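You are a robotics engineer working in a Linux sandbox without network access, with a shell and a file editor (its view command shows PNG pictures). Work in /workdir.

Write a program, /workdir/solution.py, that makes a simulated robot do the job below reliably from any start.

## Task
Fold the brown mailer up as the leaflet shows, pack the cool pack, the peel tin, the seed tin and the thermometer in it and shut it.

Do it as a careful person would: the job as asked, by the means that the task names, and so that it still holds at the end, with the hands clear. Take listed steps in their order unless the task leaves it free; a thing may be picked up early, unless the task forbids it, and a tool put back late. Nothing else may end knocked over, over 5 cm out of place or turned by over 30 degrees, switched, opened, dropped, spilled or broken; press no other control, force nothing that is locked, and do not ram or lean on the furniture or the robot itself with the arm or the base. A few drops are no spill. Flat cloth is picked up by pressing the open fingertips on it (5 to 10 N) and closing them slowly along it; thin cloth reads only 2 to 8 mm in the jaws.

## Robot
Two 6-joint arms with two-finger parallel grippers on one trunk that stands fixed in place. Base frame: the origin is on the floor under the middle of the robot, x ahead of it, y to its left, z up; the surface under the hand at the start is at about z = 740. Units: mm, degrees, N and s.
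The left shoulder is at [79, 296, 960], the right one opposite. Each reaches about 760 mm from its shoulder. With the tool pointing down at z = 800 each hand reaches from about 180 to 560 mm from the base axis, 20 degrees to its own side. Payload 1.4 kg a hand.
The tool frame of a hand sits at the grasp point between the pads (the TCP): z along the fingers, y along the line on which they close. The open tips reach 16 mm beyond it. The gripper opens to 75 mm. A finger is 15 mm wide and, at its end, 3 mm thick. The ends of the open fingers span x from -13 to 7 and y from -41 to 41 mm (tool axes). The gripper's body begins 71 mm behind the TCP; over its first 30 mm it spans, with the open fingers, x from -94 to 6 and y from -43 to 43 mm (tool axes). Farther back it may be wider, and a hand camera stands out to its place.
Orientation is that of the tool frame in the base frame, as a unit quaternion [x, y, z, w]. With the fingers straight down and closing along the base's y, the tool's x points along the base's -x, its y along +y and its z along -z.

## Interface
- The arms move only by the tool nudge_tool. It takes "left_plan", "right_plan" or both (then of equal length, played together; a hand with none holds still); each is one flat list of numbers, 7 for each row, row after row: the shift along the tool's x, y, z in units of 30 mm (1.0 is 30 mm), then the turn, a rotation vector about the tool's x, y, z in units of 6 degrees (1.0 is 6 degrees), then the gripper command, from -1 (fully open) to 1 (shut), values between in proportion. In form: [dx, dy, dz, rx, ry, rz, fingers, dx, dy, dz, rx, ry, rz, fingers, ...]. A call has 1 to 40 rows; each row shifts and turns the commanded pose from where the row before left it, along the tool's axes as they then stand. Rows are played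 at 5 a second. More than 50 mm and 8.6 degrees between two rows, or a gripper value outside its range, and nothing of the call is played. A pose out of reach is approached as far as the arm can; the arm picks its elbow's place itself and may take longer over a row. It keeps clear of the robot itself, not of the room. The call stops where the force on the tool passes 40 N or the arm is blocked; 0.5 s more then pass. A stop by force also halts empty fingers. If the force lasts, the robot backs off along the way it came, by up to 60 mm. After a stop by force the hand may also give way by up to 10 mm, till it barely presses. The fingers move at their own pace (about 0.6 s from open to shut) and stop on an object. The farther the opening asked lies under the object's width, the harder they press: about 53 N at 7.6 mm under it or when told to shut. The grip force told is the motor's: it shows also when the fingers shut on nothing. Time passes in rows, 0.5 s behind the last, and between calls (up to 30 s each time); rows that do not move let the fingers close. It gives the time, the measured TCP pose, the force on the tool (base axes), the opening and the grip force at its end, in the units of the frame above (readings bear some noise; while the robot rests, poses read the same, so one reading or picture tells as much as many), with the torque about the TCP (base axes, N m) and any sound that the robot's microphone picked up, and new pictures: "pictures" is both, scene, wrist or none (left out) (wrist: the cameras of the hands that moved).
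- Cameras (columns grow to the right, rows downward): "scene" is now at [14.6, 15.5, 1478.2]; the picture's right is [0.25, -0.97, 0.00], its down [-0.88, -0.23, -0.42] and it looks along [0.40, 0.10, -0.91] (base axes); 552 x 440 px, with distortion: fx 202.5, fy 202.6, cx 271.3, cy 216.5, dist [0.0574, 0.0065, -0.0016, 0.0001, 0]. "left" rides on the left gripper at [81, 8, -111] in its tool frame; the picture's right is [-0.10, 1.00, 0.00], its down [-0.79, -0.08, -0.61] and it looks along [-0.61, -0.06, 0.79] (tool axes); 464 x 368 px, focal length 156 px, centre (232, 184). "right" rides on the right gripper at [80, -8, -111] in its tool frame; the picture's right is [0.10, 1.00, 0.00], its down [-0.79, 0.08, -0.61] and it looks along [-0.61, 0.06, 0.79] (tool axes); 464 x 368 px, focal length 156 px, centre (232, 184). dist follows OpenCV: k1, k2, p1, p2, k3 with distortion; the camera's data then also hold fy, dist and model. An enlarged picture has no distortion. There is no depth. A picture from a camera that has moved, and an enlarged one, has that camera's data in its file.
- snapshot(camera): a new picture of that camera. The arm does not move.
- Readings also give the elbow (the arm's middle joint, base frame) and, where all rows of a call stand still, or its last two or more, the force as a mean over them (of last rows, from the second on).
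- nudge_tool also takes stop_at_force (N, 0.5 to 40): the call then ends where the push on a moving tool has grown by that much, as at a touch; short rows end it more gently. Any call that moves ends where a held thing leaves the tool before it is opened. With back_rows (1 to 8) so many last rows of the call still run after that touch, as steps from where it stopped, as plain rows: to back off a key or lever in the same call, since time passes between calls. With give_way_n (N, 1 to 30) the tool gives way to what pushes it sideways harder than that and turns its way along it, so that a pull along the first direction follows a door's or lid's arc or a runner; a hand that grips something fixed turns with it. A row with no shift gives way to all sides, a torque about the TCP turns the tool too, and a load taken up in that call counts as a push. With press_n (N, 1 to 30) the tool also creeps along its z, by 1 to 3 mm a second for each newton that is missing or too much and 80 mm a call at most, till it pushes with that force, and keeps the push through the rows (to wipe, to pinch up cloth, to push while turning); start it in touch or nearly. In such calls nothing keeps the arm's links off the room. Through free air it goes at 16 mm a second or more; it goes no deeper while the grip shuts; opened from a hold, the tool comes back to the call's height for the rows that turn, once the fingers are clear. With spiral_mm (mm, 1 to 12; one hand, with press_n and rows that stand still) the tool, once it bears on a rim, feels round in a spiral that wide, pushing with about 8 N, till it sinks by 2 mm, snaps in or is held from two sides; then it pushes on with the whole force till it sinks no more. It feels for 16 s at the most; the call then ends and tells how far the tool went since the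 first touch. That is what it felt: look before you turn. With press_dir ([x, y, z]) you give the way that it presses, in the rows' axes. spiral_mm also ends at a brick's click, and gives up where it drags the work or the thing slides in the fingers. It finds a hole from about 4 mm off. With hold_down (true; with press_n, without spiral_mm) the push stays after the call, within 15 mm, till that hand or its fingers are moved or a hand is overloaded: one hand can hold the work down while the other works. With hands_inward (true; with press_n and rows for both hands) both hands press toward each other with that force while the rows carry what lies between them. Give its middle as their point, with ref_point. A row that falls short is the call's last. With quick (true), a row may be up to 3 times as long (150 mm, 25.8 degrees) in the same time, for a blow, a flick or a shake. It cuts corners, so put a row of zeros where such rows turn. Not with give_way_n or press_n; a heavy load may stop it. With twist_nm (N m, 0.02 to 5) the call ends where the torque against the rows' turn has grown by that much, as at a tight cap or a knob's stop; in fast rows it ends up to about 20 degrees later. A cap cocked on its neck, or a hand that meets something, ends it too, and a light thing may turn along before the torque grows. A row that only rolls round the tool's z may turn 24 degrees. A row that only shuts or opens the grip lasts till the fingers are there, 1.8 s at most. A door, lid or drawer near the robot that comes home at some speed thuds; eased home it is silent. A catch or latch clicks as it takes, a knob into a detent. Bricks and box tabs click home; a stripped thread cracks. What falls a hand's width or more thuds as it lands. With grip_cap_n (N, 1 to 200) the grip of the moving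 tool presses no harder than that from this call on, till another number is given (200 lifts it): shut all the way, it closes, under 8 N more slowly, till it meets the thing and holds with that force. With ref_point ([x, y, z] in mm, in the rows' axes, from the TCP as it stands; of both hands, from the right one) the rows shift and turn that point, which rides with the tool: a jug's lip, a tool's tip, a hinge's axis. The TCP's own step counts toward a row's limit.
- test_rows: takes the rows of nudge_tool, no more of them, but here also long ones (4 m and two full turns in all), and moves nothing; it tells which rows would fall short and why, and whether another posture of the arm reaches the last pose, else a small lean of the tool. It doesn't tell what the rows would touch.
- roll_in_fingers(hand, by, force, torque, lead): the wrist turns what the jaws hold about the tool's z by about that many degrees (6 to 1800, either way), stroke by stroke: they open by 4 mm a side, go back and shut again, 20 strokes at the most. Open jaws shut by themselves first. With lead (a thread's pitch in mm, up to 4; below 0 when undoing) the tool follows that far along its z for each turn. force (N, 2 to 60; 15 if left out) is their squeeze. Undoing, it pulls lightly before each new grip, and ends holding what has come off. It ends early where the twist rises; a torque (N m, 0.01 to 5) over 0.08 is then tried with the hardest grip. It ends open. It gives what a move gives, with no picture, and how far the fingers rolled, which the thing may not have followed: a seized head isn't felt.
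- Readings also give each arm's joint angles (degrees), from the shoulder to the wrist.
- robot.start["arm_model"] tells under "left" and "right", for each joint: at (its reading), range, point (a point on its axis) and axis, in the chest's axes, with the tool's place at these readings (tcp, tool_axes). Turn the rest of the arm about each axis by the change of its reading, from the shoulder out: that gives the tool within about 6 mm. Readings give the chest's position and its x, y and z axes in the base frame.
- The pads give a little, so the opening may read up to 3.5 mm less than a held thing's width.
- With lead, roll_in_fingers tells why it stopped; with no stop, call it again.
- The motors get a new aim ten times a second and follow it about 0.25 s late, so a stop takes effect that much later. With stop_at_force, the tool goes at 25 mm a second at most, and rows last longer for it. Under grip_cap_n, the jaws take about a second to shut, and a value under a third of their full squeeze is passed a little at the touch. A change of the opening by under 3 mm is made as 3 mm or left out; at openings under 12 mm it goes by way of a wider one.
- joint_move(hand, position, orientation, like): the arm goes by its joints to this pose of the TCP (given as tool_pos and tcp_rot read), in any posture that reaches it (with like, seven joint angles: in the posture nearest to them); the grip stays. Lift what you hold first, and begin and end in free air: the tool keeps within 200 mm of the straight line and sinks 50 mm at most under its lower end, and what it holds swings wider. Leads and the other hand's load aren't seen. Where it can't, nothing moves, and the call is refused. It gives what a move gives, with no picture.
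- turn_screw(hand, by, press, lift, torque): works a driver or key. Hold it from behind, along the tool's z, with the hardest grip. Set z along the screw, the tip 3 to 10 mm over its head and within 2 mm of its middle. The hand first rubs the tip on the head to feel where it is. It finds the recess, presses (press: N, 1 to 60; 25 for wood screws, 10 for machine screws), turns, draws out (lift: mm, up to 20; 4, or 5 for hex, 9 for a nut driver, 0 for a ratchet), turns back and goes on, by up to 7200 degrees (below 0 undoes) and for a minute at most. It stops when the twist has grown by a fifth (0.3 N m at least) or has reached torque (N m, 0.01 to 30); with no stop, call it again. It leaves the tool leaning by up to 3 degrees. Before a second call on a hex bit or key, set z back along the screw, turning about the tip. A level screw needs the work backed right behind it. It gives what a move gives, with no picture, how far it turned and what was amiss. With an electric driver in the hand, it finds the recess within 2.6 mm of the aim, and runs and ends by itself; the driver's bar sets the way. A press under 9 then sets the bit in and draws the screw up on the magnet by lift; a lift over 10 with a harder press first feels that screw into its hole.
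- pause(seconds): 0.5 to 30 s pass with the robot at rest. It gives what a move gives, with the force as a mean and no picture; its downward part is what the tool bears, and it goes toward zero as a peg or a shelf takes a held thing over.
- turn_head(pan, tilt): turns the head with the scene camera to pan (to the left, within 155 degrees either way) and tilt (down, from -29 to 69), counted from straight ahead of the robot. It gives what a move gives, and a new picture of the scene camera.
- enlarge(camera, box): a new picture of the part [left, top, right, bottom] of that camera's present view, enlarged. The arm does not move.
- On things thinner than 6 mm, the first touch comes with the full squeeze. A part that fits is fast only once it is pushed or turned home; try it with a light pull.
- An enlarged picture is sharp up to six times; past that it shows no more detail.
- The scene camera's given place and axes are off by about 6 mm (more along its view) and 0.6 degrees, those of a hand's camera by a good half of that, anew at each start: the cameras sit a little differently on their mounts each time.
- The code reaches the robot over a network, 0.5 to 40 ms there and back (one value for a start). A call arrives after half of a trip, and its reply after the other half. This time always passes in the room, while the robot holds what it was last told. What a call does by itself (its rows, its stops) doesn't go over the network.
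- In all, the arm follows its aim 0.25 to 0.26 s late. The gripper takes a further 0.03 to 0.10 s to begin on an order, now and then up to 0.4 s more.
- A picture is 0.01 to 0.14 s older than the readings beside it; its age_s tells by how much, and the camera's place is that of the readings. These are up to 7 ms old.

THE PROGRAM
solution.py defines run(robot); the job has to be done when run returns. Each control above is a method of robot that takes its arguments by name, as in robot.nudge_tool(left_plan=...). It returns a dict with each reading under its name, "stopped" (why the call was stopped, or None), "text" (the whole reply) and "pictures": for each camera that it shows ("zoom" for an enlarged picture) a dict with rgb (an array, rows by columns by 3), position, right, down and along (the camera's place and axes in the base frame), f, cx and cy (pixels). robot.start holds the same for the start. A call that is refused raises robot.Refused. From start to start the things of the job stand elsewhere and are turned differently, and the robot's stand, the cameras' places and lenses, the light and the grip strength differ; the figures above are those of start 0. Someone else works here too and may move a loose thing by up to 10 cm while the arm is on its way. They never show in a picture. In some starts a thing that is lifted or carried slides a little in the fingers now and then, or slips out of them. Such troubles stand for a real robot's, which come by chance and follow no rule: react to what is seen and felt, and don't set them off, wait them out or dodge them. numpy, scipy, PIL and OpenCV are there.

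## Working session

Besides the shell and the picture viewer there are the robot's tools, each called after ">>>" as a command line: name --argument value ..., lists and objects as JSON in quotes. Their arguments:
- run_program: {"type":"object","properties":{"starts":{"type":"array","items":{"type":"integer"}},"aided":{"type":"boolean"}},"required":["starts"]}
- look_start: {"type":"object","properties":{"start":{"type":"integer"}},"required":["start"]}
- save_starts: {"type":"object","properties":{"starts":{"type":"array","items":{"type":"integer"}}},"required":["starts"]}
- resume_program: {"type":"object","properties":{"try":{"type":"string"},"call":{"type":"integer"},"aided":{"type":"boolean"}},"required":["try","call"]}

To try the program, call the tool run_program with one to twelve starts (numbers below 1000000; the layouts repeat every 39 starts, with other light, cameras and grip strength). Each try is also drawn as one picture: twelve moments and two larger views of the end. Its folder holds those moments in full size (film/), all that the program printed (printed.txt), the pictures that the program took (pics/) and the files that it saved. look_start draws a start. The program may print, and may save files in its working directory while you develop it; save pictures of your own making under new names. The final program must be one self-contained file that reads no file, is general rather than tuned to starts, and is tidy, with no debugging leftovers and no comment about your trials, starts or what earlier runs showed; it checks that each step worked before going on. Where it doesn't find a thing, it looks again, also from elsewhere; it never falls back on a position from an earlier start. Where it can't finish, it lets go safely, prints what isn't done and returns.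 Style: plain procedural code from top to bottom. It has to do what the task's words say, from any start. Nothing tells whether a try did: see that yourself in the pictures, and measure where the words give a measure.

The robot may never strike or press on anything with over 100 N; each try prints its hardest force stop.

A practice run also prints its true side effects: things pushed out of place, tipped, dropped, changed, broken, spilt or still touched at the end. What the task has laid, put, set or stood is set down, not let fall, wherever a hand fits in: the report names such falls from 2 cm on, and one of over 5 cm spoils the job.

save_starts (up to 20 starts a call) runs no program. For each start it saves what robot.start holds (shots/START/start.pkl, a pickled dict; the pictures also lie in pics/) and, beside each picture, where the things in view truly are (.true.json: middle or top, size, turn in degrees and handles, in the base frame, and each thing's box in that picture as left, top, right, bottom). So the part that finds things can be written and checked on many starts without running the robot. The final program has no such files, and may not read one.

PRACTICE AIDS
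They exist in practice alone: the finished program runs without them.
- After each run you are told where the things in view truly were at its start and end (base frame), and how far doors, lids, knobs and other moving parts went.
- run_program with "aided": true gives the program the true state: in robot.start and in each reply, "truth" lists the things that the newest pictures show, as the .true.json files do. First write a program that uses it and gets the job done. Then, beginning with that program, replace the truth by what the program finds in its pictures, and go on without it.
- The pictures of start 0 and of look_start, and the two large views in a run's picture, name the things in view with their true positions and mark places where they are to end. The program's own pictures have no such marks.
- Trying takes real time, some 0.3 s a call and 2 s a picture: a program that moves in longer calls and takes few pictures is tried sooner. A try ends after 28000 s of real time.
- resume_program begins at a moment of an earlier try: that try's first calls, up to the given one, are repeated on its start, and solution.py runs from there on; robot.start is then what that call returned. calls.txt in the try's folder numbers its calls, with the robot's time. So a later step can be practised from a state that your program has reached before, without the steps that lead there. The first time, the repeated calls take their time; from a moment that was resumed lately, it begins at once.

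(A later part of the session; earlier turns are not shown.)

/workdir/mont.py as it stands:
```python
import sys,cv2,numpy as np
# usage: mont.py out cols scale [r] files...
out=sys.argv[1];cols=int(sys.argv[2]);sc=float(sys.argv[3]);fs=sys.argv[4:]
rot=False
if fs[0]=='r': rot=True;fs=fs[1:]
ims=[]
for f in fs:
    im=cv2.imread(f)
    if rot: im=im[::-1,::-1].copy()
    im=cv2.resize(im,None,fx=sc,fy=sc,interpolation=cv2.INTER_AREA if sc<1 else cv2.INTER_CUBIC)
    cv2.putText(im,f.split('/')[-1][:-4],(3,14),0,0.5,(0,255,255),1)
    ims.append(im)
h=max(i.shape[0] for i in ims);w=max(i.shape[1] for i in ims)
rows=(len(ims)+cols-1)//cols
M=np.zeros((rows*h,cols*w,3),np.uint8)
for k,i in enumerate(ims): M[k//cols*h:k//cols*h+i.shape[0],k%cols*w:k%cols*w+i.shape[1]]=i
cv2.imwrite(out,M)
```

View /workdir/tmp/a.png

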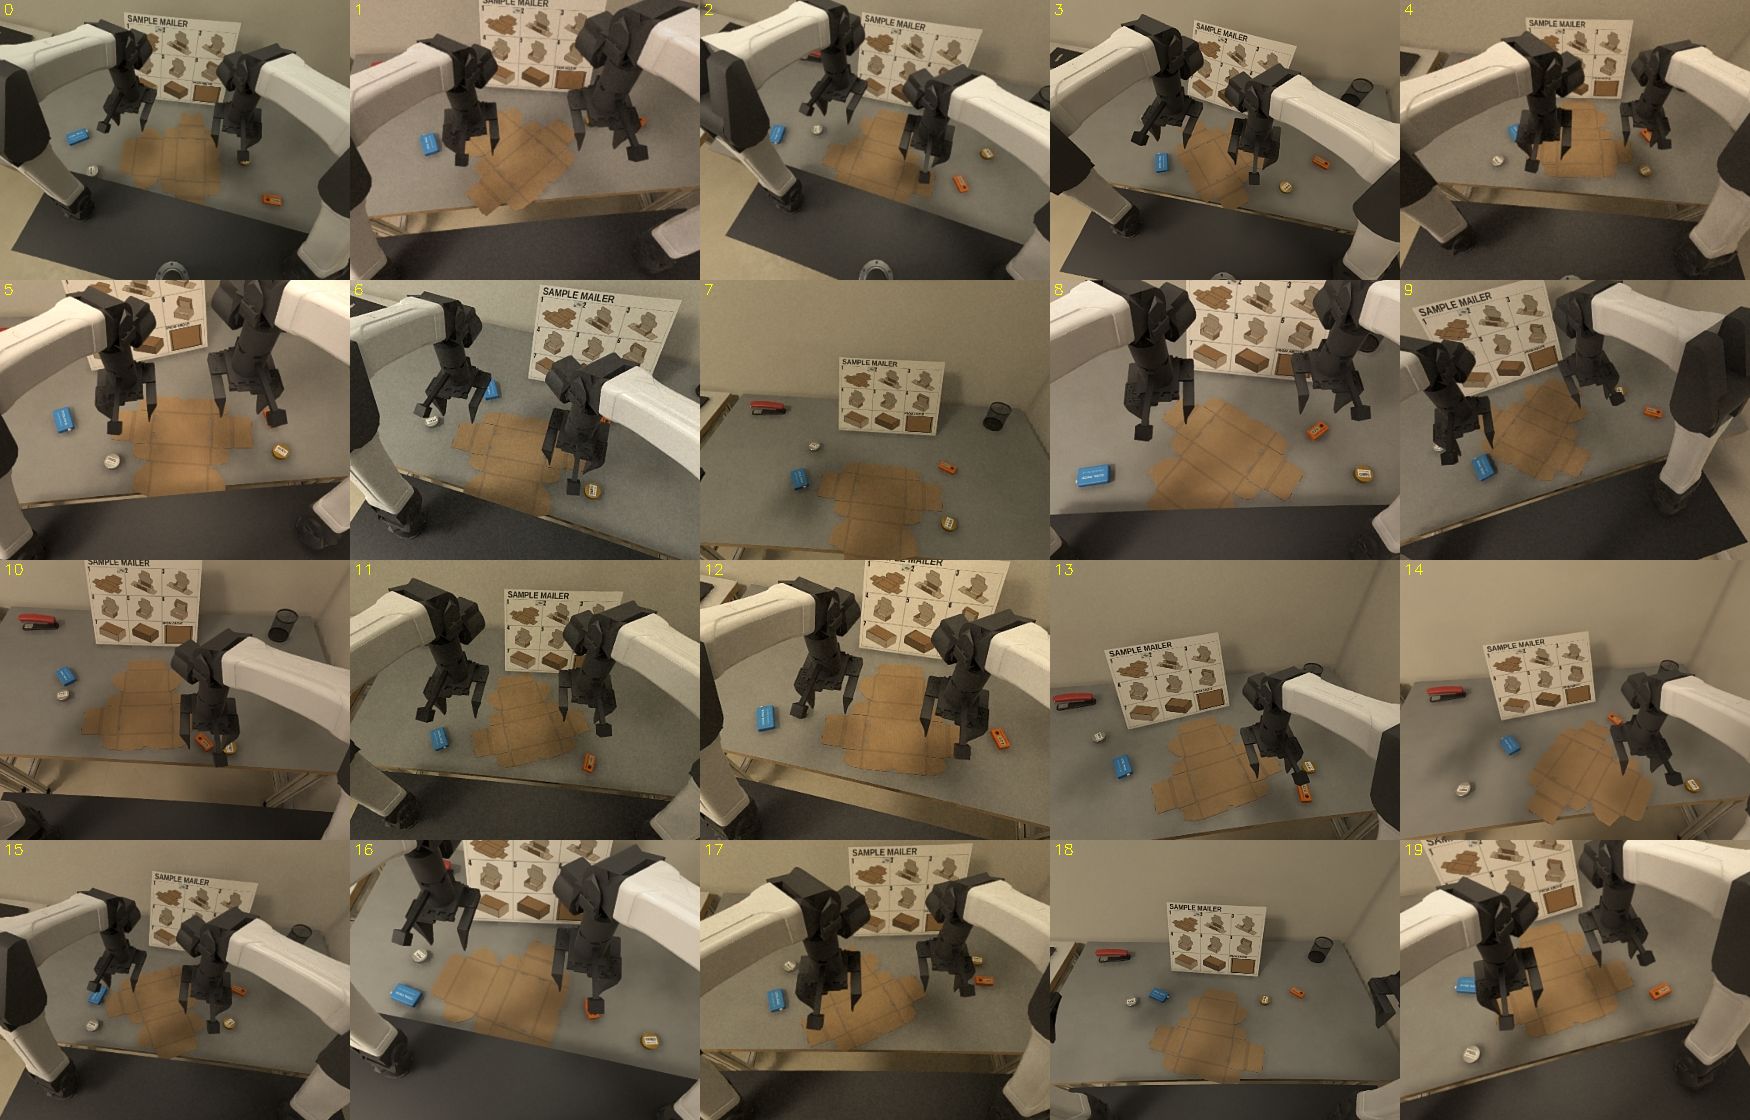

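View /workdir/tmp/b.png

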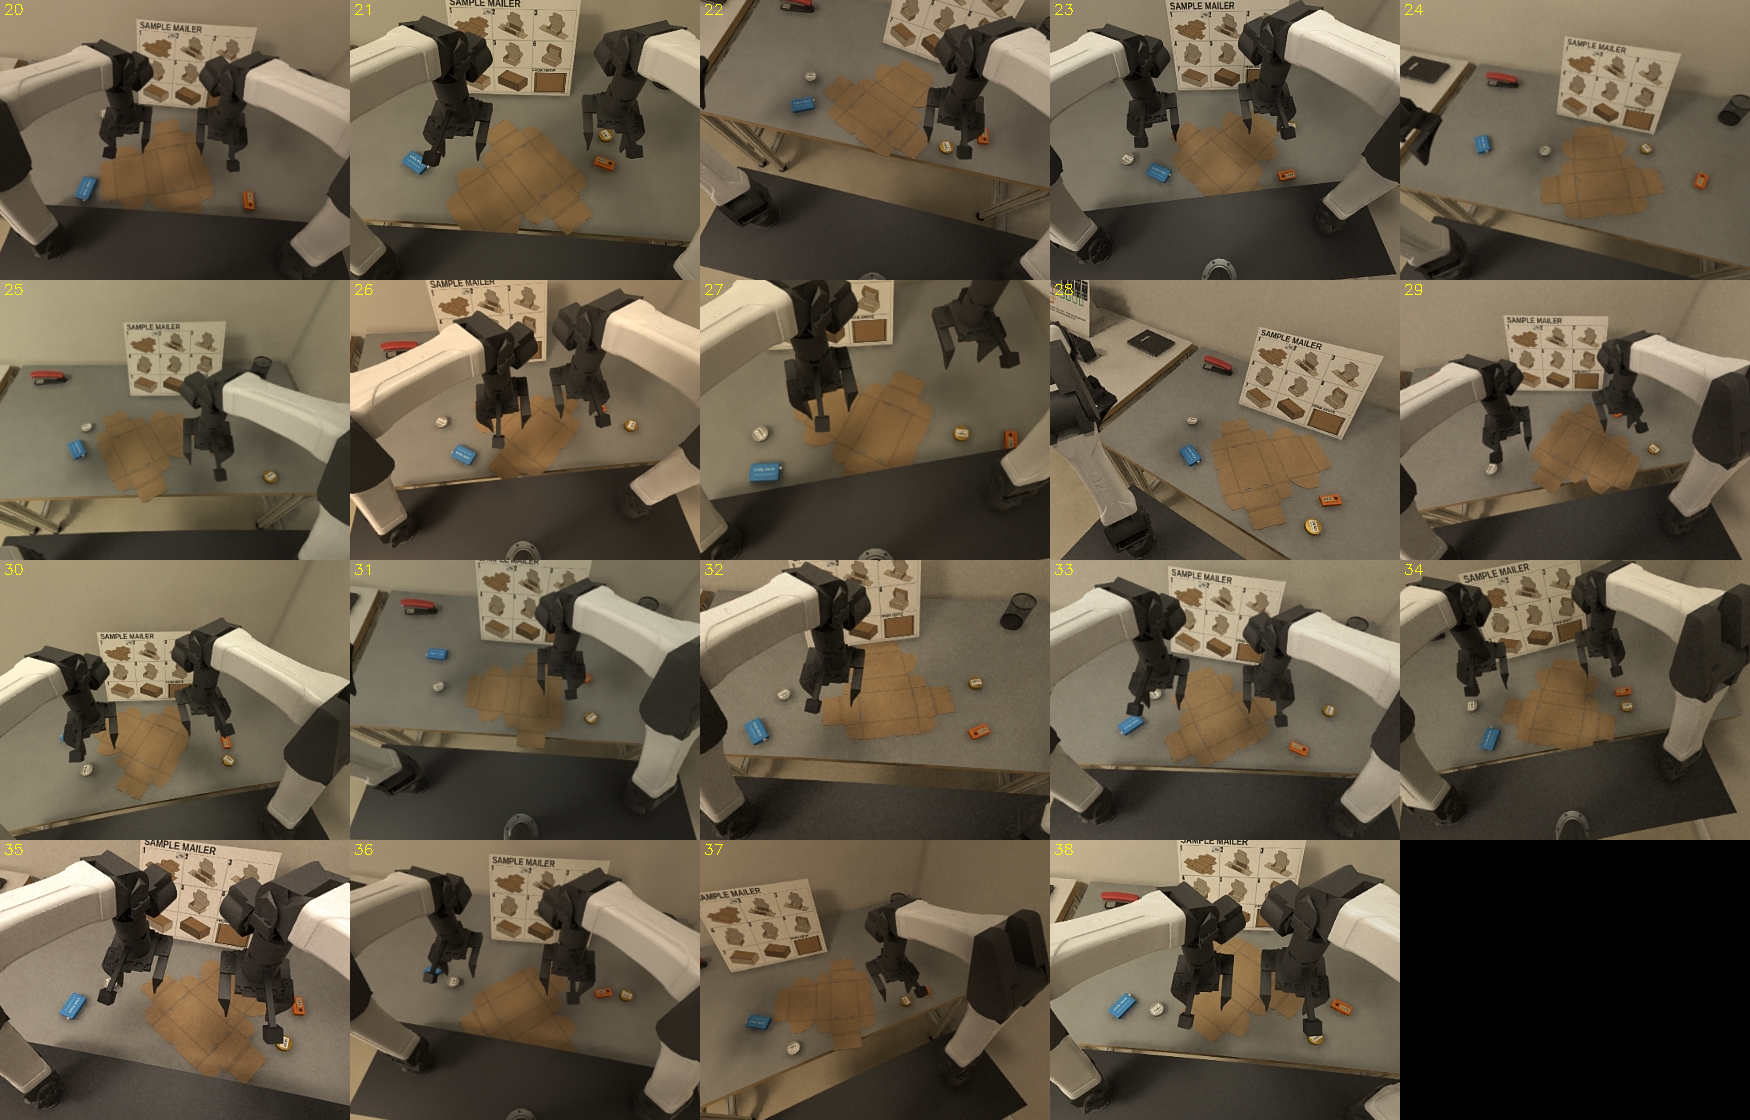

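```bash
cd /workdir; cat > /tmp/geo.py <<'E'
import json,numpy as np,collections
acc=collections.defaultdict(list)
for s in range(39):
    th={}
    for c in ['scene','left','right']:
        for t in json.load(open(f'shots/{s}/pics/000_{c}.true.json'))['things']:
            th[t['name']]=t
    m=th['brown mailer'];c=np.array(m['centre'][:2]);a=np.radians(m['yaw'])
    R=np.array([[np.cos(a),np.sin(a)],[-np.sin(a),np.cos(a)]])
    for n,t in th.items():
        if 'pivot' in t:
            acc[n,'pivot'].append(R@(t['pivot'][:2]-c)); acc[n,'centre'].append(R@(t['centre'][:2]-c))
            if 'handles' in t: acc[n,'handle'].append(R@(t['handles'][0][:2]-c))
        if n=='leaflet': print(s,t)
    acc['inside','c'].append(R@(th['brown mailer inside']['top'][:2]-c))
for k in sorted(acc): print(k,np.mean(acc[k],0).round(1),np.std(acc[k],0).round(1),len(acc[k]))
E
python3 /tmp/geo.py
cat > solution.py <<'E'
import numpy as np, json
from scipy.spatial.transform import Rotation as Rot
def run(robot):
    r=robot.turn_head(pan=0,tilt=60)
    t=[t for t in r['truth'] if t['name']=='brown mailer'][0]
    p=r['pictures']['scene']
    def pr(X):
        d=np.array(X)-p['position'];return np.array([d@p['right'],d@p['down']])/(d@p['along'])*p['f']+[p['cx'],p['cy']]
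    c=np.array(t['centre']);a=np.radians(t['yaw']);u=np.array([np.cos(a),np.sin(a),0]);v=np.array([-np.sin(a),np.cos(a),0])
    for du,dv,w in [(0,80,100),(110,0,46),(-110,0,46),(70,170,46),(-70,170,46)]:
        q=pr(c+u*du+v*dv)
        robot.enlarge(camera='scene',box=[q[0]-w,q[1]-w*.797,q[0]+w,q[1]+w*.797])
E
```

```text
('brown mailer back wall', 'centre') [-0.  85.7] [0.5 0.4] 26
('brown mailer back wall', 'pivot') [-0.  56.5] [0.5 0.3] 26
('brown mailer front wall', 'centre') [ -0.1 -85.3] [0.8 0.4] 27
('brown mailer front wall', 'pivot') [ -0.  -56.4] [0.5 0.4] 27
('brown mailer left back ear', 'centre') [-114.7   84.2] [0.5 0.6] 20
('brown mailer left back ear', 'handle') [-134.4   80.3] [0.6 0.9] 20
('brown mailer left back ear', 'pivot') [-89.8  86.3] [0.6 0.6] 20
('brown mailer left front ear', 'centre') [-114.9  -84.1] [0.7 0.6] 27
('brown mailer left front ear', 'handle') [-134.4  -80.3] [0.7 0.9] 27
('brown mailer left front ear', 'pivot') [-89.9 -86.1] [0.7 0.5] 27
('brown mailer left inner wall', 'centre') [-1.866e+02  1.000e-01] [0.4 1.1] 23
('brown mailer left inner wall', 'handle') [-207.3    0. ] [0.4 1.1] 23
('brown mailer left inner wall', 'pivot') [-158.1    0. ] [0.3 0.8] 23
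('brown mailer left lid wing', 'centre') [-103.3  170.4] [1.  0.8] 15
('brown mailer left lid wing', 'handle') [-122.9  182. ] [1.1 0.8] 15
('brown mailer left lid wing', 'pivot') [-82.  167.7] [1.  0.6] 15
('brown mailer left outer wall', 'centre') [-1.225e+02  1.000e-01] [0.4 0.8] 28
('brown mailer left outer wall', 'pivot') [-93.2   0.1] [0.4 0.6] 28
('brown mailer left wall top', 'centre') [-1.547e+02 -1.000e-01] [0.4 0.8] 28
('brown mailer left wall top', 'pivot') [-151.3   -0. ] [0.5 0.8] 28
('brown mailer lid', 'centre') [  0.3 169.4] [1.  0.4] 17
('brown mailer lid', 'pivot') [  0.2 114.4] [0.8 0.3] 17
('brown mailer right back ear', 'centre') [114.9  84.1] [0.7 0.8] 22
('brown mailer right back ear', 'handle') [134.4  80.2] [0.6 0.7] 22
('brown mailer right back ear', 'pivot') [89.9 86.2] [0.5 0.6] 22
('brown mailer right front ear', 'centre') [114.7 -84.2] [0.6 0.7] 29
('brown mailer right front ear', 'handle') [134.3 -80.1] [0.7 0.9] 29
('brown mailer right front ear', 'pivot') [ 89.9 -86.2] [0.7 0.6] 29
('brown mailer right inner wall', 'centre') [186.6  -0. ] [0.4 1. ] 25
('brown mailer right inner wall', 'handle') [207.4   0. ] [0.4 1.2] 25
('brown mailer right inner wall', 'pivot') [158.1   0. ] [0.4 0.9] 25
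('brown mailer right lid wing', 'centre') [103.4 170.3] [1.1 0.8] 18
('brown mailer right lid wing', 'handle') [123.1 181.8] [1.2 0.9] 18
('brown mailer right lid wing', 'pivot') [ 82.2 167.7] [1.1 0.7] 18
('brown mailer right outer wall', 'centre') [1.225e+02 1.000e-01] [0.4 0.7] 29
('brown mailer right outer wall', 'pivot') [93.3  0.1] [0.4 0.7] 29
('brown mailer right wall top', 'centre') [1.548e+02 1.000e-01] [0.4 0.9] 25
('brown mailer right wall top', 'pivot') [1.513e+02 1.000e-01] [0.4 0.8] 25
('brown mailer tuck flap', 'centre') [  0.3 249.6] [1.5 0.3] 9
('brown mailer tuck flap', 'handle') [  0.5 267.2] [1.4 0.3] 9
('brown mailer tuck flap', 'pivot') [  0.4 224. ] [1.4 0.5] 9
('inside', 'c') [0. 4.] [0.5 0.3] 39
```

>>> run_program --starts '[24]' --aided true

```text
start 24: the program ran to its end; ended at 2 s after 6 calls; force stops 0; side effects: none; picture: runs/006_start24/film.png
truly, at the start (base frame, mm): brown mailer middle [415.0, -8.0, 741.0], turned -72.0 degrees; cool pack middle [483.0, 480.0, 749.0], turned -146.0 degrees; brown mailer inside top [419.0, -6.0, 743.0], turned -72.0 degrees; peel tin middle [507.0, 230.0, 749.0], turned -20.0 degrees; seed tin middle [605.0, -152.0, 749.0], turned -138.0 degrees; thermometer middle [508.0, -346.0, 748.0], turned -20.0 degrees; brown mailer right front ear middle [372.0, -143.0, 741.0], turned to -0.0 degrees (shut 90.0, open 0.0); brown mailer left inner wall middle [357.0, 170.0, 741.0], turned to 0.0 degrees (shut 90.0, open 0.0); brown mailer right inner wall middle [474.0, -185.0, 741.0], turned to 0.0 degrees (shut 90.0, open 0.0); brown mailer right wall top middle [464.0, -155.0, 741.0], turned to 0.0 degrees (shut 90.0, open 0.0); brown mailer left wall top middle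 [367.0, 139.0, 741.0], turned to 0.0 degrees (shut 90.0, open 0.0); brown mailer right outer wall middle [454.0, -124.0, 741.0], turned to -0.0 degrees (shut 90.0, open 0.0)
truly, at the end (base frame, mm): brown mailer middle [415.0, -8.0, 741.0], turned -72.0 degrees; cool pack middle [483.0, 480.0, 749.0], turned -146.0 degrees; brown mailer inside top [419.0, -6.0, 743.0], turned -72.0 degrees; peel tin middle [507.0, 230.0, 749.0], turned -20.0 degrees; seed tin middle [605.0, -152.0, 749.0], turned -138.0 degrees; thermometer middle [508.0, -346.0, 748.0], turned -20.0 degrees; brown mailer right front ear middle [372.0, -143.0, 741.0], turned to -0.0 degrees (shut 90.0, open 0.0); brown mailer left inner wall middle [357.0, 170.0, 741.0], turned to 0.0 degrees (shut 90.0, open 0.0); brown mailer right inner wall middle [474.0, -185.0, 741.0], turned to 0.0 degrees (shut 90.0, open 0.0); brown mailer right wall top middle [464.0, -155.0, 741.0], turned to 0.0 degrees (shut 90.0, open 0.0); brown mailer left wall top middle [367.0, 139.0, 741.0], turned to 0.0 degrees (shut 90.0, open 0.0); brown mailer right outer wall middle [454.0, -124.0, 741.0], turned to -0.0 degrees (shut 90.0, open 0.0)
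truly, parts that move: brown mailer right front ear turns from 90 (shut) to 0 (open) degrees: -0 at the start, -0 to -0 on the way, -0 at the end; brown mailer left inner wall turns from 90 (shut) to 0 (open) degrees: 0 at the start, 0 to 0 on the way, 0 at the end; brown mailer right inner wall turns from 90 (shut) to 0 (open) degrees: 0 at the start, 0 to 0 on the way, 0 at the end; brown mailer right wall top turns from 90 (shut) to 0 (open) degrees: 0 at the start, 0 to 0 on the way, 0 at the end; brown mailer left wall top turns from 90 (shut) to 0 (open) degrees: 0 at the start, 0 to 0 on the way, 0 at the end; brown mailer right outer wall turns from 90 (shut) to 0 (open) degrees: -0 at the start, -0 to -0 on the way, -0 at the end
```

```bash
cd /workdir; python3 mont.py tmp/m.png 3 1 runs/006_start24/pics/*zoom.png
cat > /tmp/rect.py <<'E'
import json,cv2,numpy as np
from scipy.optimize import least_squares
f='runs/006_start24/pics/002_zoom'
im=cv2.imread(f+'.png');p=json.load(open(f+'.json'));print(p)
E
python3 /tmp/rect.py
```

```text
{'position': [23.7, -0.0, 1484.6], 'right': [0.0003, -1.0, 0.0], 'down': [-0.8653, -0.0003, -0.5013], 'along': [0.5013, 0.0002, -0.8653], 'f': 635.2, 'cx': 287.5, 'cy': 243.4, 'age_s': 0.038}
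```

View /workdir/tmp/m.png

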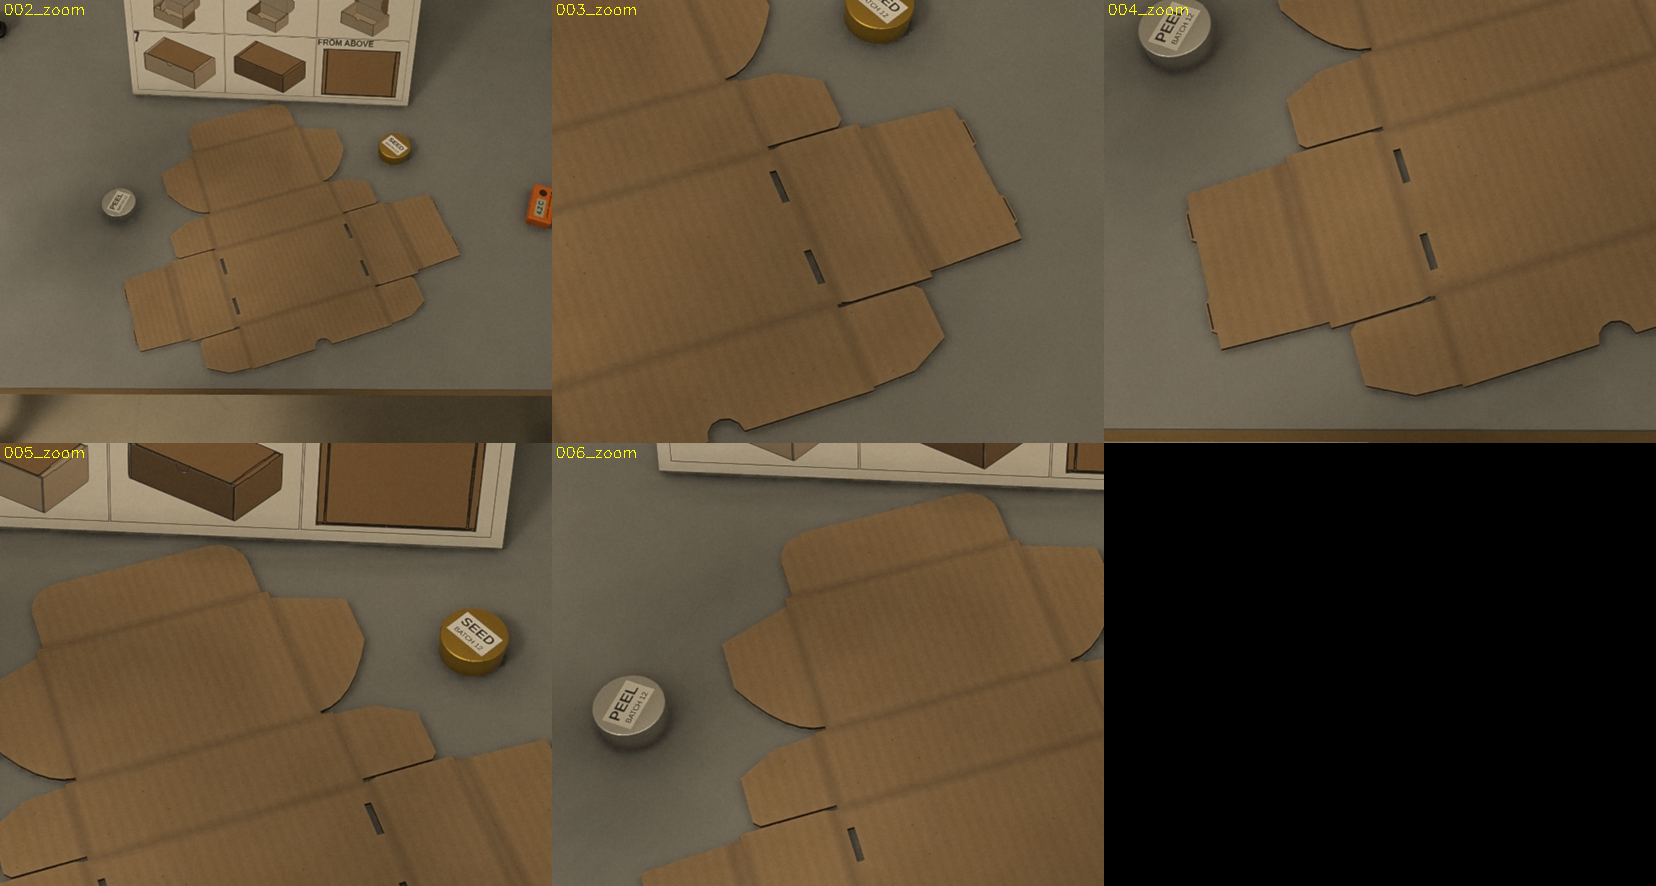

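```bash
cd /workdir; cat > /tmp/rect.py <<'E'
import json,cv2,numpy as np
S=2.5
U,V=np.meshgrid(np.arange(-240,240,1/S),np.arange(290,-130,-1/S))
a=np.radians(-71.7);c=np.array([415,-8,742.7])+np.array([0,0,0]);u=np.array([np.cos(a),np.sin(a),0]);v=np.array([-np.sin(a),np.cos(a),0])
import sys
def rect(k,off):
    f=f'runs/006_start24/pics/00{k}_zoom'
    im=cv2.imread(f+'.png');p=json.load(open(f+'.json'))
    X=c+(U[...,None]+off[0])*u+(V[...,None]+off[1])*v-p['position']
    z=X@p['along'];x=X@p['right']/z*p['f']+p['cx']-.5;y=X@p['down']/z*p['f']+p['cy']-.5
    ok=(x>1)&(x<im.shape[1]-2)&(y>1)&(y<im.shape[0]-2)
    return cv2.remap(im,x.astype('f4'),y.astype('f4'),cv2.INTER_CUBIC),ok
off=(0,0)
M,_=rect(2,off)
for k in (3,4,5,6):
    m,ok=rect(k,off);M[ok]=m[ok]
cv2.imwrite('tmp/rect_raw.png',M)
M=np.clip(M*1.6,0,255).astype('u1')
for x in range(-200,201,50):
    cv2.line(M,(int((x+240)*S),0),(int((x+240)*S),12),(255,0,0));cv2.putText(M,str(x),(int((x+240)*S),24),0,.4,(255,0,0))
for y in range(-100,281,50):
    cv2.line(M,(0,int((290-y)*S)),(12,int((290-y)*S)),(255,0,0));cv2.putText(M,str(y),(14,int((290-y)*S)),0,.4,(255,0,0))
cv2.imwrite('tmp/m.png',M)
E
python3 /tmp/rect.py
```

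```text
(no output)
```

View /workdir/tmp/m.png

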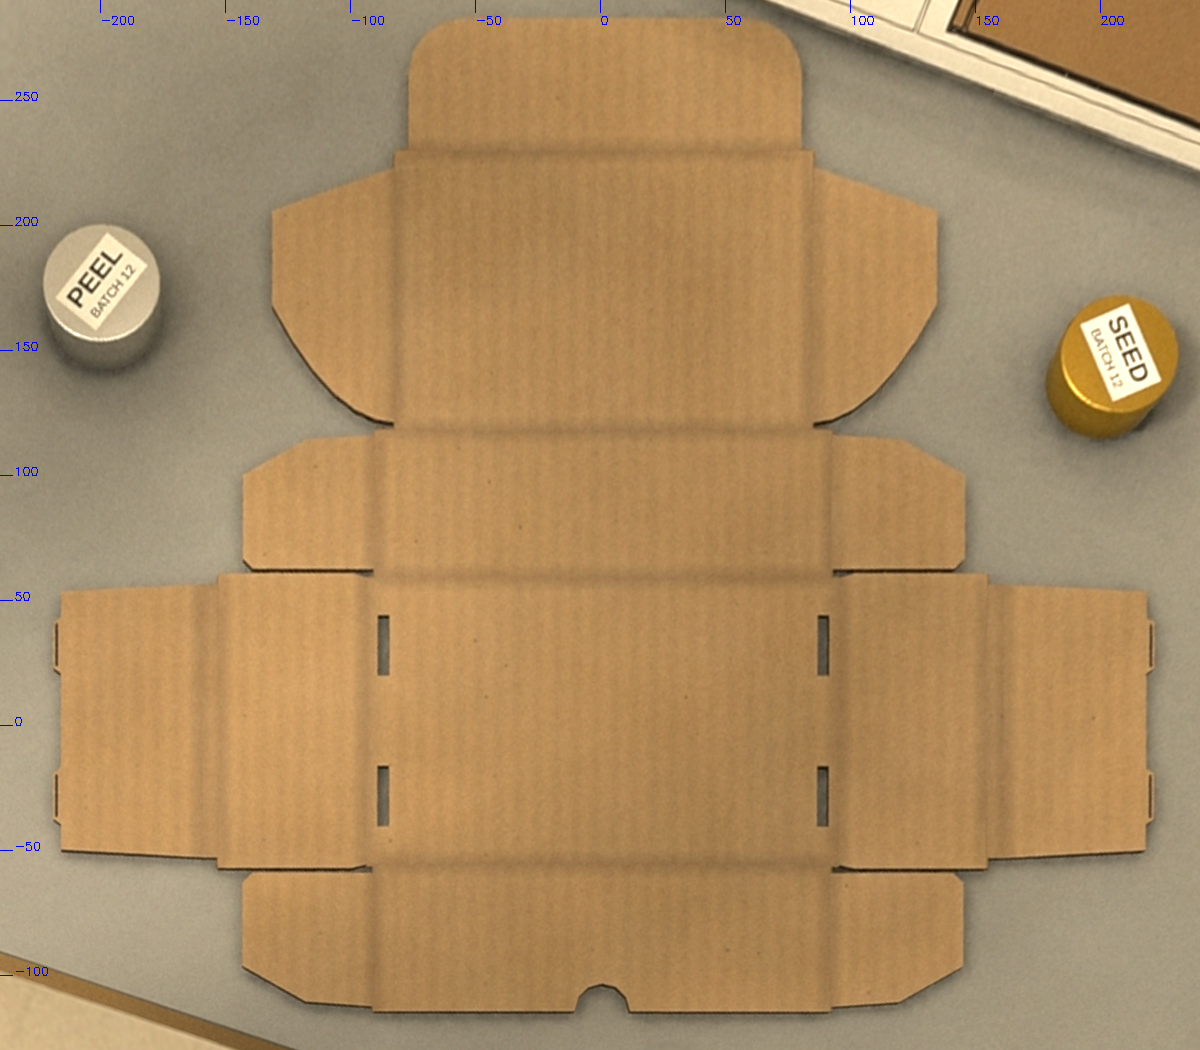

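```bash
cd /workdir; cat > /tmp/k.py <<'E'
import pickle,numpy as np
from scipy.spatial.transform import Rotation as Rot
np.set_printoptions(precision=2,suppress=True,linewidth=150)
for s in (0,5,24):
  d=pickle.load(open(f'shots/{s}/start.pkl','rb'))
  print(d['chest position'])
  for h in ('left','right'):
    m=d['arm_model'][h]
    idx=[0,1,3,4,5,6]
    P=np.array(m['point'])[idx];A=np.array(m['axis'])[idx];q=np.array(m['at'])[idx]
    tcp=np.array(m['tcp']);R=np.array(m['tool_axes']).T
    # bring to zero
    for j in range(6):
        r=Rot.from_rotvec(-A[j]*np.radians(q[j]))
        tcp=r.apply(tcp-P[j])+P[j];R=r.as_matrix()@R
        for k in range(j+1,6): P[k]=r.apply(P[k]-P[j])+P[j];A[k]=r.apply(A[k])
    print(h);print(np.hstack([P,A]));print(tcp);print(R)
    p=d['pictures'][h];Rt=Rot.from_quat(d[h+'_tcp_rot'])
    print('cam',Rt.inv().apply(p['position']-d[h+'_tool_pos']),[Rt.inv().apply(p[k]).round(3).tolist() for k in('right','down','along')],p['f'])
E
python3 /tmp/k.py
```

```text
[-0.1, -0.2, 959.8]
left
[[ 60.   300.   -40.9    0.     0.    -1.  ]
 [ 80.01 299.97  -0.     0.     1.     0.  ]
 [ 79.96 300.01 264.04   0.     1.     0.  ]
 [ 20.05 300.01 509.08   0.     1.    -0.  ]
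 [-19.45 299.95 583.06  -1.     0.     0.  ]
 [ 19.99 264.62 583.11   0.     1.    -0.  ]]
[ 63.96 133.6  583.07]
[[ 1.  0. -0.]
 [-0. -0. -1.]
 [-0.  1.  0.]]
cam [  79.97    7.33 -111.56] [[-0.098, 0.995, 0.001], [-0.788, -0.078, -0.61], [-0.607, -0.061, 0.792]] 156.5
right
[[  60.   -300.    -40.9     0.      0.      1.  ]
 [  79.96 -299.99    0.      0.      1.      0.  ]
 [  79.97 -299.93  264.05    0.      1.     -0.  ]
 [  20.01 -299.96  509.1     0.      1.      0.  ]
 [ -19.47 -299.95  583.13    1.     -0.      0.  ]
 [  20.01 -264.69  583.21    0.      1.      0.  ]]
[  64.09 -133.75  583.24]
[[ 1. -0.  0.]
 [-0.  0.  1.]
 [-0. -1.  0.]]
cam [  81.3    -7.63 -110.71] [[0.098, 0.995, 0.001], [-0.788, 0.078, -0.611], [-0.608, 0.059, 0.791]] 156.5
[0.0, 0.1, 960.0]
left
[[ 60.   300.   -40.9    0.     0.    -1.  ]
 [ 80.04 299.99   0.     0.     1.     0.  ]
 [ 79.99 299.99 263.95   0.     1.    -0.  ]
 [ 19.95 300.03 508.97   0.     1.    -0.  ]
 [-19.55 300.02 582.99  -1.     0.    -0.  ]
 [ 19.92 264.73 583.02   0.     1.    -0.  ]]
[ 63.99 133.75 583.  ]
[[ 1. -0. -0.]
 [-0.  0. -1.]
 [ 0.  1.  0.]]
cam [  79.55    8.29 -111.51] [[-0.096, 0.995, 0.002], [-0.788, -0.075, -0.611], [-0.608, -0.061, 0.791]] 156.5
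right
[[  60.   -300.    -40.9     0.      0.      1.  ]
 [  79.99 -300.02    0.      0.      1.      0.  ]
 [  80.01 -299.97  263.99    0.      1.      0.  ]
 [  20.01 -299.93  508.98    0.      1.      0.  ]
 [ -19.54 -300.    582.96    1.     -0.      0.  ]
 [  20.04 -264.7   582.98    0.      1.      0.  ]]
[  63.99 -133.75  583.01]
[[ 1.  0.  0.]
 [-0.  0.  1.]
 [ 0. -1.  0.]]
cam [  80.54   -8.85 -110.62] [[0.099, 0.995, 0.002], [-0.787, 0.08, -0.611], [-0.608, 0.059, 0.791]] 156.5
[-0.0, -0.0, 960.0]
left
[[ 60.   300.   -40.9    0.     0.    -1.  ]
 [ 79.98 299.99   0.    -0.     1.     0.  ]
 [ 79.99 300.02 263.96  -0.     1.    -0.  ]
 [ 19.99 299.96 508.97  -0.     1.     0.  ]
 [-19.49 299.97 582.91  -1.    -0.     0.  ]
 [ 19.98 264.61 582.93   0.     1.    -0.  ]]
[ 63.97 133.6  582.93]
[[ 1.  0. -0.]
 [-0.  0. -1.]
 [-0.  1.  0.]]
cam [  80.91    8.36 -111.24] [[-0.099, 0.995, 0.002], [-0.787, -0.077, -0.613], [-0.61, -0.062, 0.79]] 156.5
right
[[  60.   -300.    -40.9     0.      0.      1.  ]
 [  80.03 -300.     -0.      0.      1.      0.  ]
 [  80.04 -299.99  263.98    0.      1.      0.  ]
 [  19.97 -300.01  508.95    0.      1.      0.  ]
 [ -19.44 -299.99  582.98    1.     -0.     -0.  ]
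 [  20.01 -264.72  583.      0.      1.      0.  ]]
[  64.01 -133.71  583.03]
[[ 1.  0.  0.]
 [-0.  0.  1.]
 [-0. -1.  0.]]
cam [  79.63   -7.56 -110.75] [[0.096, 0.995, 0.0], [-0.787, 0.076, -0.612], [-0.609, 0.058, 0.791]] 156.5
```

```bash
cd /workdir; cat > kin.py <<'E'
import numpy as np
from scipy.spatial.transform import Rotation as Rot

SIDE = {'left': 1.0, 'right': -1.0}
LIMITS = np.array([[-148, 173], [-88, 118], [2, 175], [-88, 88], [2, 178], [-118, 118]], float)

def rot(axis, deg):
    axis = np.asarray(axis, float)
    return Rot.from_rotvec(axis / np.linalg.norm(axis) * np.radians(deg)).as_matrix()

def pose(R, p):
    T = np.eye(4); T[:3, :3] = R; T[:3, 3] = p
    return T

def chain(hand):
    s = SIDE[hand]
    P = np.array([[60, 300 * s, 919], [80, 300 * s, 960], [80, 300 * s, 1224], [20, 300 * s, 1469], [-19.5, 300 * s, 1543], [20, 300 * s, 1543]], float)
    A = np.array([[0, 0, -s], [0, 1, 0], [0, 1, 0], [0, 1, 0], [-s, 0, 0], [0, 1, 0]], float)
    return P, A, pose([[1, 0, 0], [0, 0, -s], [0, s, 0]], [64, 133.7 * s, 1543])

def fk(hand, q, full=False):
    P, A, T0 = chain(hand)
    T = np.eye(4); pts = []; axs = []
    for j in range(6):
        pts.append(T[:3, :3] @ P[j] + T[:3, 3]); axs.append(T[:3, :3] @ A[j])
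        R = rot(A[j], q[j]); T = T @ pose(R, P[j] - R @ P[j])
    return (T @ T0, np.array(pts), np.array(axs)) if full else T @ T0

def ik(hand, T):
    """Joint angles (elbow up) and their least distance from a limit; that is negative out of reach."""
    s = SIDE[hand]
    x, z = T[:3, 0], T[:3, 2]
    W = T[:3, 3] - 166.3 * z - 44 * x - [60, 300 * s, 960]
    az = np.arctan2(W[1], W[0])
    e = np.array([np.cos(az), np.sin(az), 0]); n = np.array([-e[1], e[0], 0])
    pitch = np.arctan2(z @ e, z[2]) % (2 * np.pi)
    q5 = np.degrees(np.arccos(np.clip(-s * (z @ n), -1, 1)))
    r = W @ e - 20 - 74 * np.sin(pitch); h = W[2] - 74 * np.cos(pitch)
    d = np.hypot(r, h); a, b = 264.0, np.hypot(245, 60)
    c = (d * d - a * a - b * b) / (2 * a * b)
    bend = np.arccos(np.clip(c, -1, 1))
    q2 = np.arctan2(r, h) - np.arctan2(b * np.sin(bend), a + b * np.cos(bend))
    q3 = bend + np.arctan2(60, 245)
    a5 = e * np.cos(pitch) - np.array([0, 0, np.sin(pitch)])
    q6 = np.degrees(np.arctan2(-s * (np.cross(a5, x) @ z), a5 @ x))
    q = np.array([-s * np.degrees(az), np.degrees(q2), np.degrees(q3), np.degrees(pitch - q2 - q3), q5, q6])
    margin = min((q - LIMITS[:, 0]).min(), (LIMITS[:, 1] - q).min(), (a + b - d) / 2)
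    return q, margin
E
python3 - <<'E'
import sys;sys.path.insert(0,'/workdir')
from kin import *
import pickle
np.set_printoptions(precision=2,suppress=True,linewidth=150)
for s in (0,5,24):
  d=pickle.load(open(f'/workdir/shots/{s}/start.pkl','rb'))
  for h in SIDE:
    q=np.array(d[h+'_joint angles'])[[0,1,3,4,5,6]]
    T=fk(h,q);print(q,T[:3,3],d[h+'_tool_pos'],ik(h,T))
for h in SIDE:
    q=np.array([10,30,90,20,60,40.]);print(ik(h,fk(h,q)))
E
```

```text
[ 12.9   9.1 100.9  69.6  90.   12.4] [322.25 230.24 952.67] [322.4, 230.0, 952.2] (array([ 12.9,   9.1, 100.9,  69.6,  90. ,  12.4]), np.float64(18.40000000000002))
[36.2 25.  80.  74.6 90.1 35.7] [327.2  -72.98 953.22] [326.9, -73.1, 953.0] (array([36.2, 25. , 80. , 74.6, 90.1, 35.7]), np.float64(13.400000000000006))
[36.1 24.7 80.6 74.3 89.6 35.5] [325.7   73.19 952.71] [326.2, 73.4, 952.8] (array([36.1, 24.7, 80.6, 74.3, 89.6, 35.5]), np.float64(13.700000000000102))
[26.5  8.  90.2 81.3 89.6 26. ] [ 292.82 -161.07 1005.38] [292.6, -161.2, 1005.2] (array([26.5,  8. , 90.2, 81.3, 89.6, 26. ]), np.float64(6.699999999999974))
[-35.9   3.7  94.   82.   90.3 -35.2] [ 249.7   469.7  1009.73] [249.4, 469.8, 1009.5] (array([-35.9,   3.7,  94. ,  82. ,  90.3, -35.2]), np.float64(5.999999999999886))
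[-30.3   4.4  97.4  78.6  90.4 -29.8] [ 266.38 -447.27  991.98] [266.8, -447.0, 991.8] (array([-30.3,   4.4,  97.4,  78.6,  90.4, -29.8]), np.float64(9.400000000000006))
(array([10., 30., 90., 20., 60., 40.]), np.float64(55.018406983873064))
(array([10., 30., 90., 20., 60., 40.]), np.float64(55.018406983873064))
```

```bash
cd /workdir; cat > dev0.py <<'E'
import pickle, time
np.set_printoptions(precision=1, suppress=True, linewidth=160)
G = {}
LOG = []
DOWN = np.diag([-1.0, 1.0, -1.0])

def read(hand, r=None):
    r = r or G['r']
    return pose(Rot.from_quat(r[hand + '_tcp_rot']).as_matrix(), r[hand + '_tool_pos'])

def log(kind, r, **k):
    d = {a: b for a, b in r.items() if a not in ('pictures', 'arm_model')}
    d['pics'] = {c: {a: b for a, b in p.items() if a != 'rgb'} for c, p in r.get('pictures', {}).items()}
    d['kind'] = kind; d['cmd'] = {h: G['cmd'][h].copy() for h in SIDE}; d.update(k); d['n'] = len(LOG)
    LOG.append(d); pickle.dump(LOG, open('log.pkl', 'wb'))

def init(robot):
    G['robot'] = robot; G['r'] = robot.start
    G['cmd'] = {h: read(h) for h in SIDE}; G['grip'] = {h: 1 - 2 * robot.start[h + '_grip_width'] / 75 for h in SIDE}
    for h in SIDE: G['grip'][h] = float(np.clip(G['grip'][h], -1, 1))
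    log('start', robot.start)

def call(name, **k):
    r = getattr(G['robot'], name)(**k)
    if 'left_tool_pos' in r: G['r'] = r
    log(name, r, args=k)
    return r

def between(A, B, t):
    rv = Rot.from_matrix(A[:3, :3].T @ B[:3, :3]).as_rotvec()
    return pose(A[:3, :3] @ Rot.from_rotvec(rv * t).as_matrix(), A[:3, 3] + t * (B[:3, 3] - A[:3, 3]))

def gap(A, B):
    return np.linalg.norm(A[:3, 3] - B[:3, 3]), np.degrees(Rot.from_matrix(A[:3, :3].T @ B[:3, :3]).magnitude())

def dense(hand, way, mm=30, deg=7):
    A = G['cmd'][hand]; out = []
    for B in way:
        d, a = gap(A, B); n = max(1, int(np.ceil(max(d / mm, a / deg))))
        out += [between(A, B, (i + 1) / n) for i in range(n)]; A = B
    return out

def move(mm=30, deg=7, grip=None, settle=0, **k):
    ways = {h: k.pop(h) for h in SIDE if h in k}
    ways = {h: dense(h, w if isinstance(w, list) else [w], mm, deg) for h, w in ways.items()}
    n = max(len(w) for w in ways.values()) + settle
    for h, w in ways.items():
        w += [w[-1]] * (n - len(w))
        if grip is not None: G['grip'][h] = grip[h] if isinstance(grip, dict) else grip
    pics = k.pop('pictures', None)
    for i in range(0, n, 40):
        plans = {}
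        for h, w in ways.items():
            rows = []; A = G['cmd'][h]
            for B in w[i:i + 40]:
                D = np.linalg.inv(A) @ B; A = B
                rows += list(D[:3, 3] / 30) + list(np.degrees(Rot.from_matrix(D[:3, :3]).as_rotvec()) / 6) + [G['grip'][h]]
            plans[h + '_plan'] = [float(x) for x in rows]; G['cmd'][h] = A
        if pics and i + 40 >= n: plans['pictures'] = pics
        r = call('nudge_tool', **plans, **k)
        if r['stopped']:
            print('STOPPED', r['stopped'])
            for h in ways: G['cmd'][h] = read(h)
            break
    for l in r['text'].split('\n'):
        if not any(l.startswith(a) for a in ('time', 'left_', 'right_', 'chest', 'head', 'left joints', 'right joints')): print('   NOTE', len(LOG) - 1, l)
    return r

def show(tag, hand):
    r = G['r']; T = read(hand); C = G['cmd'][hand]
    print(f"{len(LOG)-1:3d} {tag:12s} {hand[0]} pos", T[:3, 3], 'err', T[:3, 3] - C[:3, 3], np.degrees(Rot.from_matrix(T[:3, :3] @ C[:3, :3].T).as_rotvec()), 'F', np.array(r[hand + '_contact_force']), 'w', r[hand + '_grip_width'])

def tool(p, yaw=0, lean=0, toward=0):
    """Pointing down, turned by yaw, then fingers leant by `lean` degrees toward azimuth `toward`."""
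    return pose(rot([np.sin(np.radians(toward)), -np.cos(np.radians(toward)), 0], lean) @ rot([0, 0, 1], yaw) @ DOWN, p)
E
cat > mk.sh <<'E'
#!/bin/bash
cd /workdir; cat "$@" > solution.py; python3 -m py_compile solution.py
E
chmod +x mk.sh
cat > e1.py <<'E'
def run(robot):
    init(robot)
    t0=time.time()
    for h in SIDE:
        for i in range(3):
            move(**{h:G['cmd'][h]}); show('zero',h)
    rng=np.random.default_rng(0)
    home={h:G['cmd'][h].copy() for h in SIDE}
    for h in SIDE:
        s=SIDE[h];n=0
        while n<22:
            p=np.array([rng.uniform(280,520),s*rng.uniform(-80,170),rng.uniform(790,900)])
            T=tool(p,-s*rng.uniform(-50,130),rng.uniform(0,45),-s*rng.uniform(-30,130))
            if ik(h,T)[1]<8: continue
            cam=T[:3,:3]@[80,0,-111]+p; d=T[:3,:3]@[-.3,0,.95]; hit=cam+d*(742-cam[2])/d[2]
            if d[2]>-.5 or np.linalg.norm(hit[:2]-[450,0])>120: continue
            if min(ik(h,X)[1] for X in dense(h,[T]))<2: continue
            n+=1
            move(**{h:T},pictures='wrist',settle=2,grip=-1 if n%2 else 1); show('cal',h)
        move(**{h:home[h]})
    print(time.time()-t0)
E
./mk.sh kin.py dev0.py e1.py
```

```text
(no output)
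```

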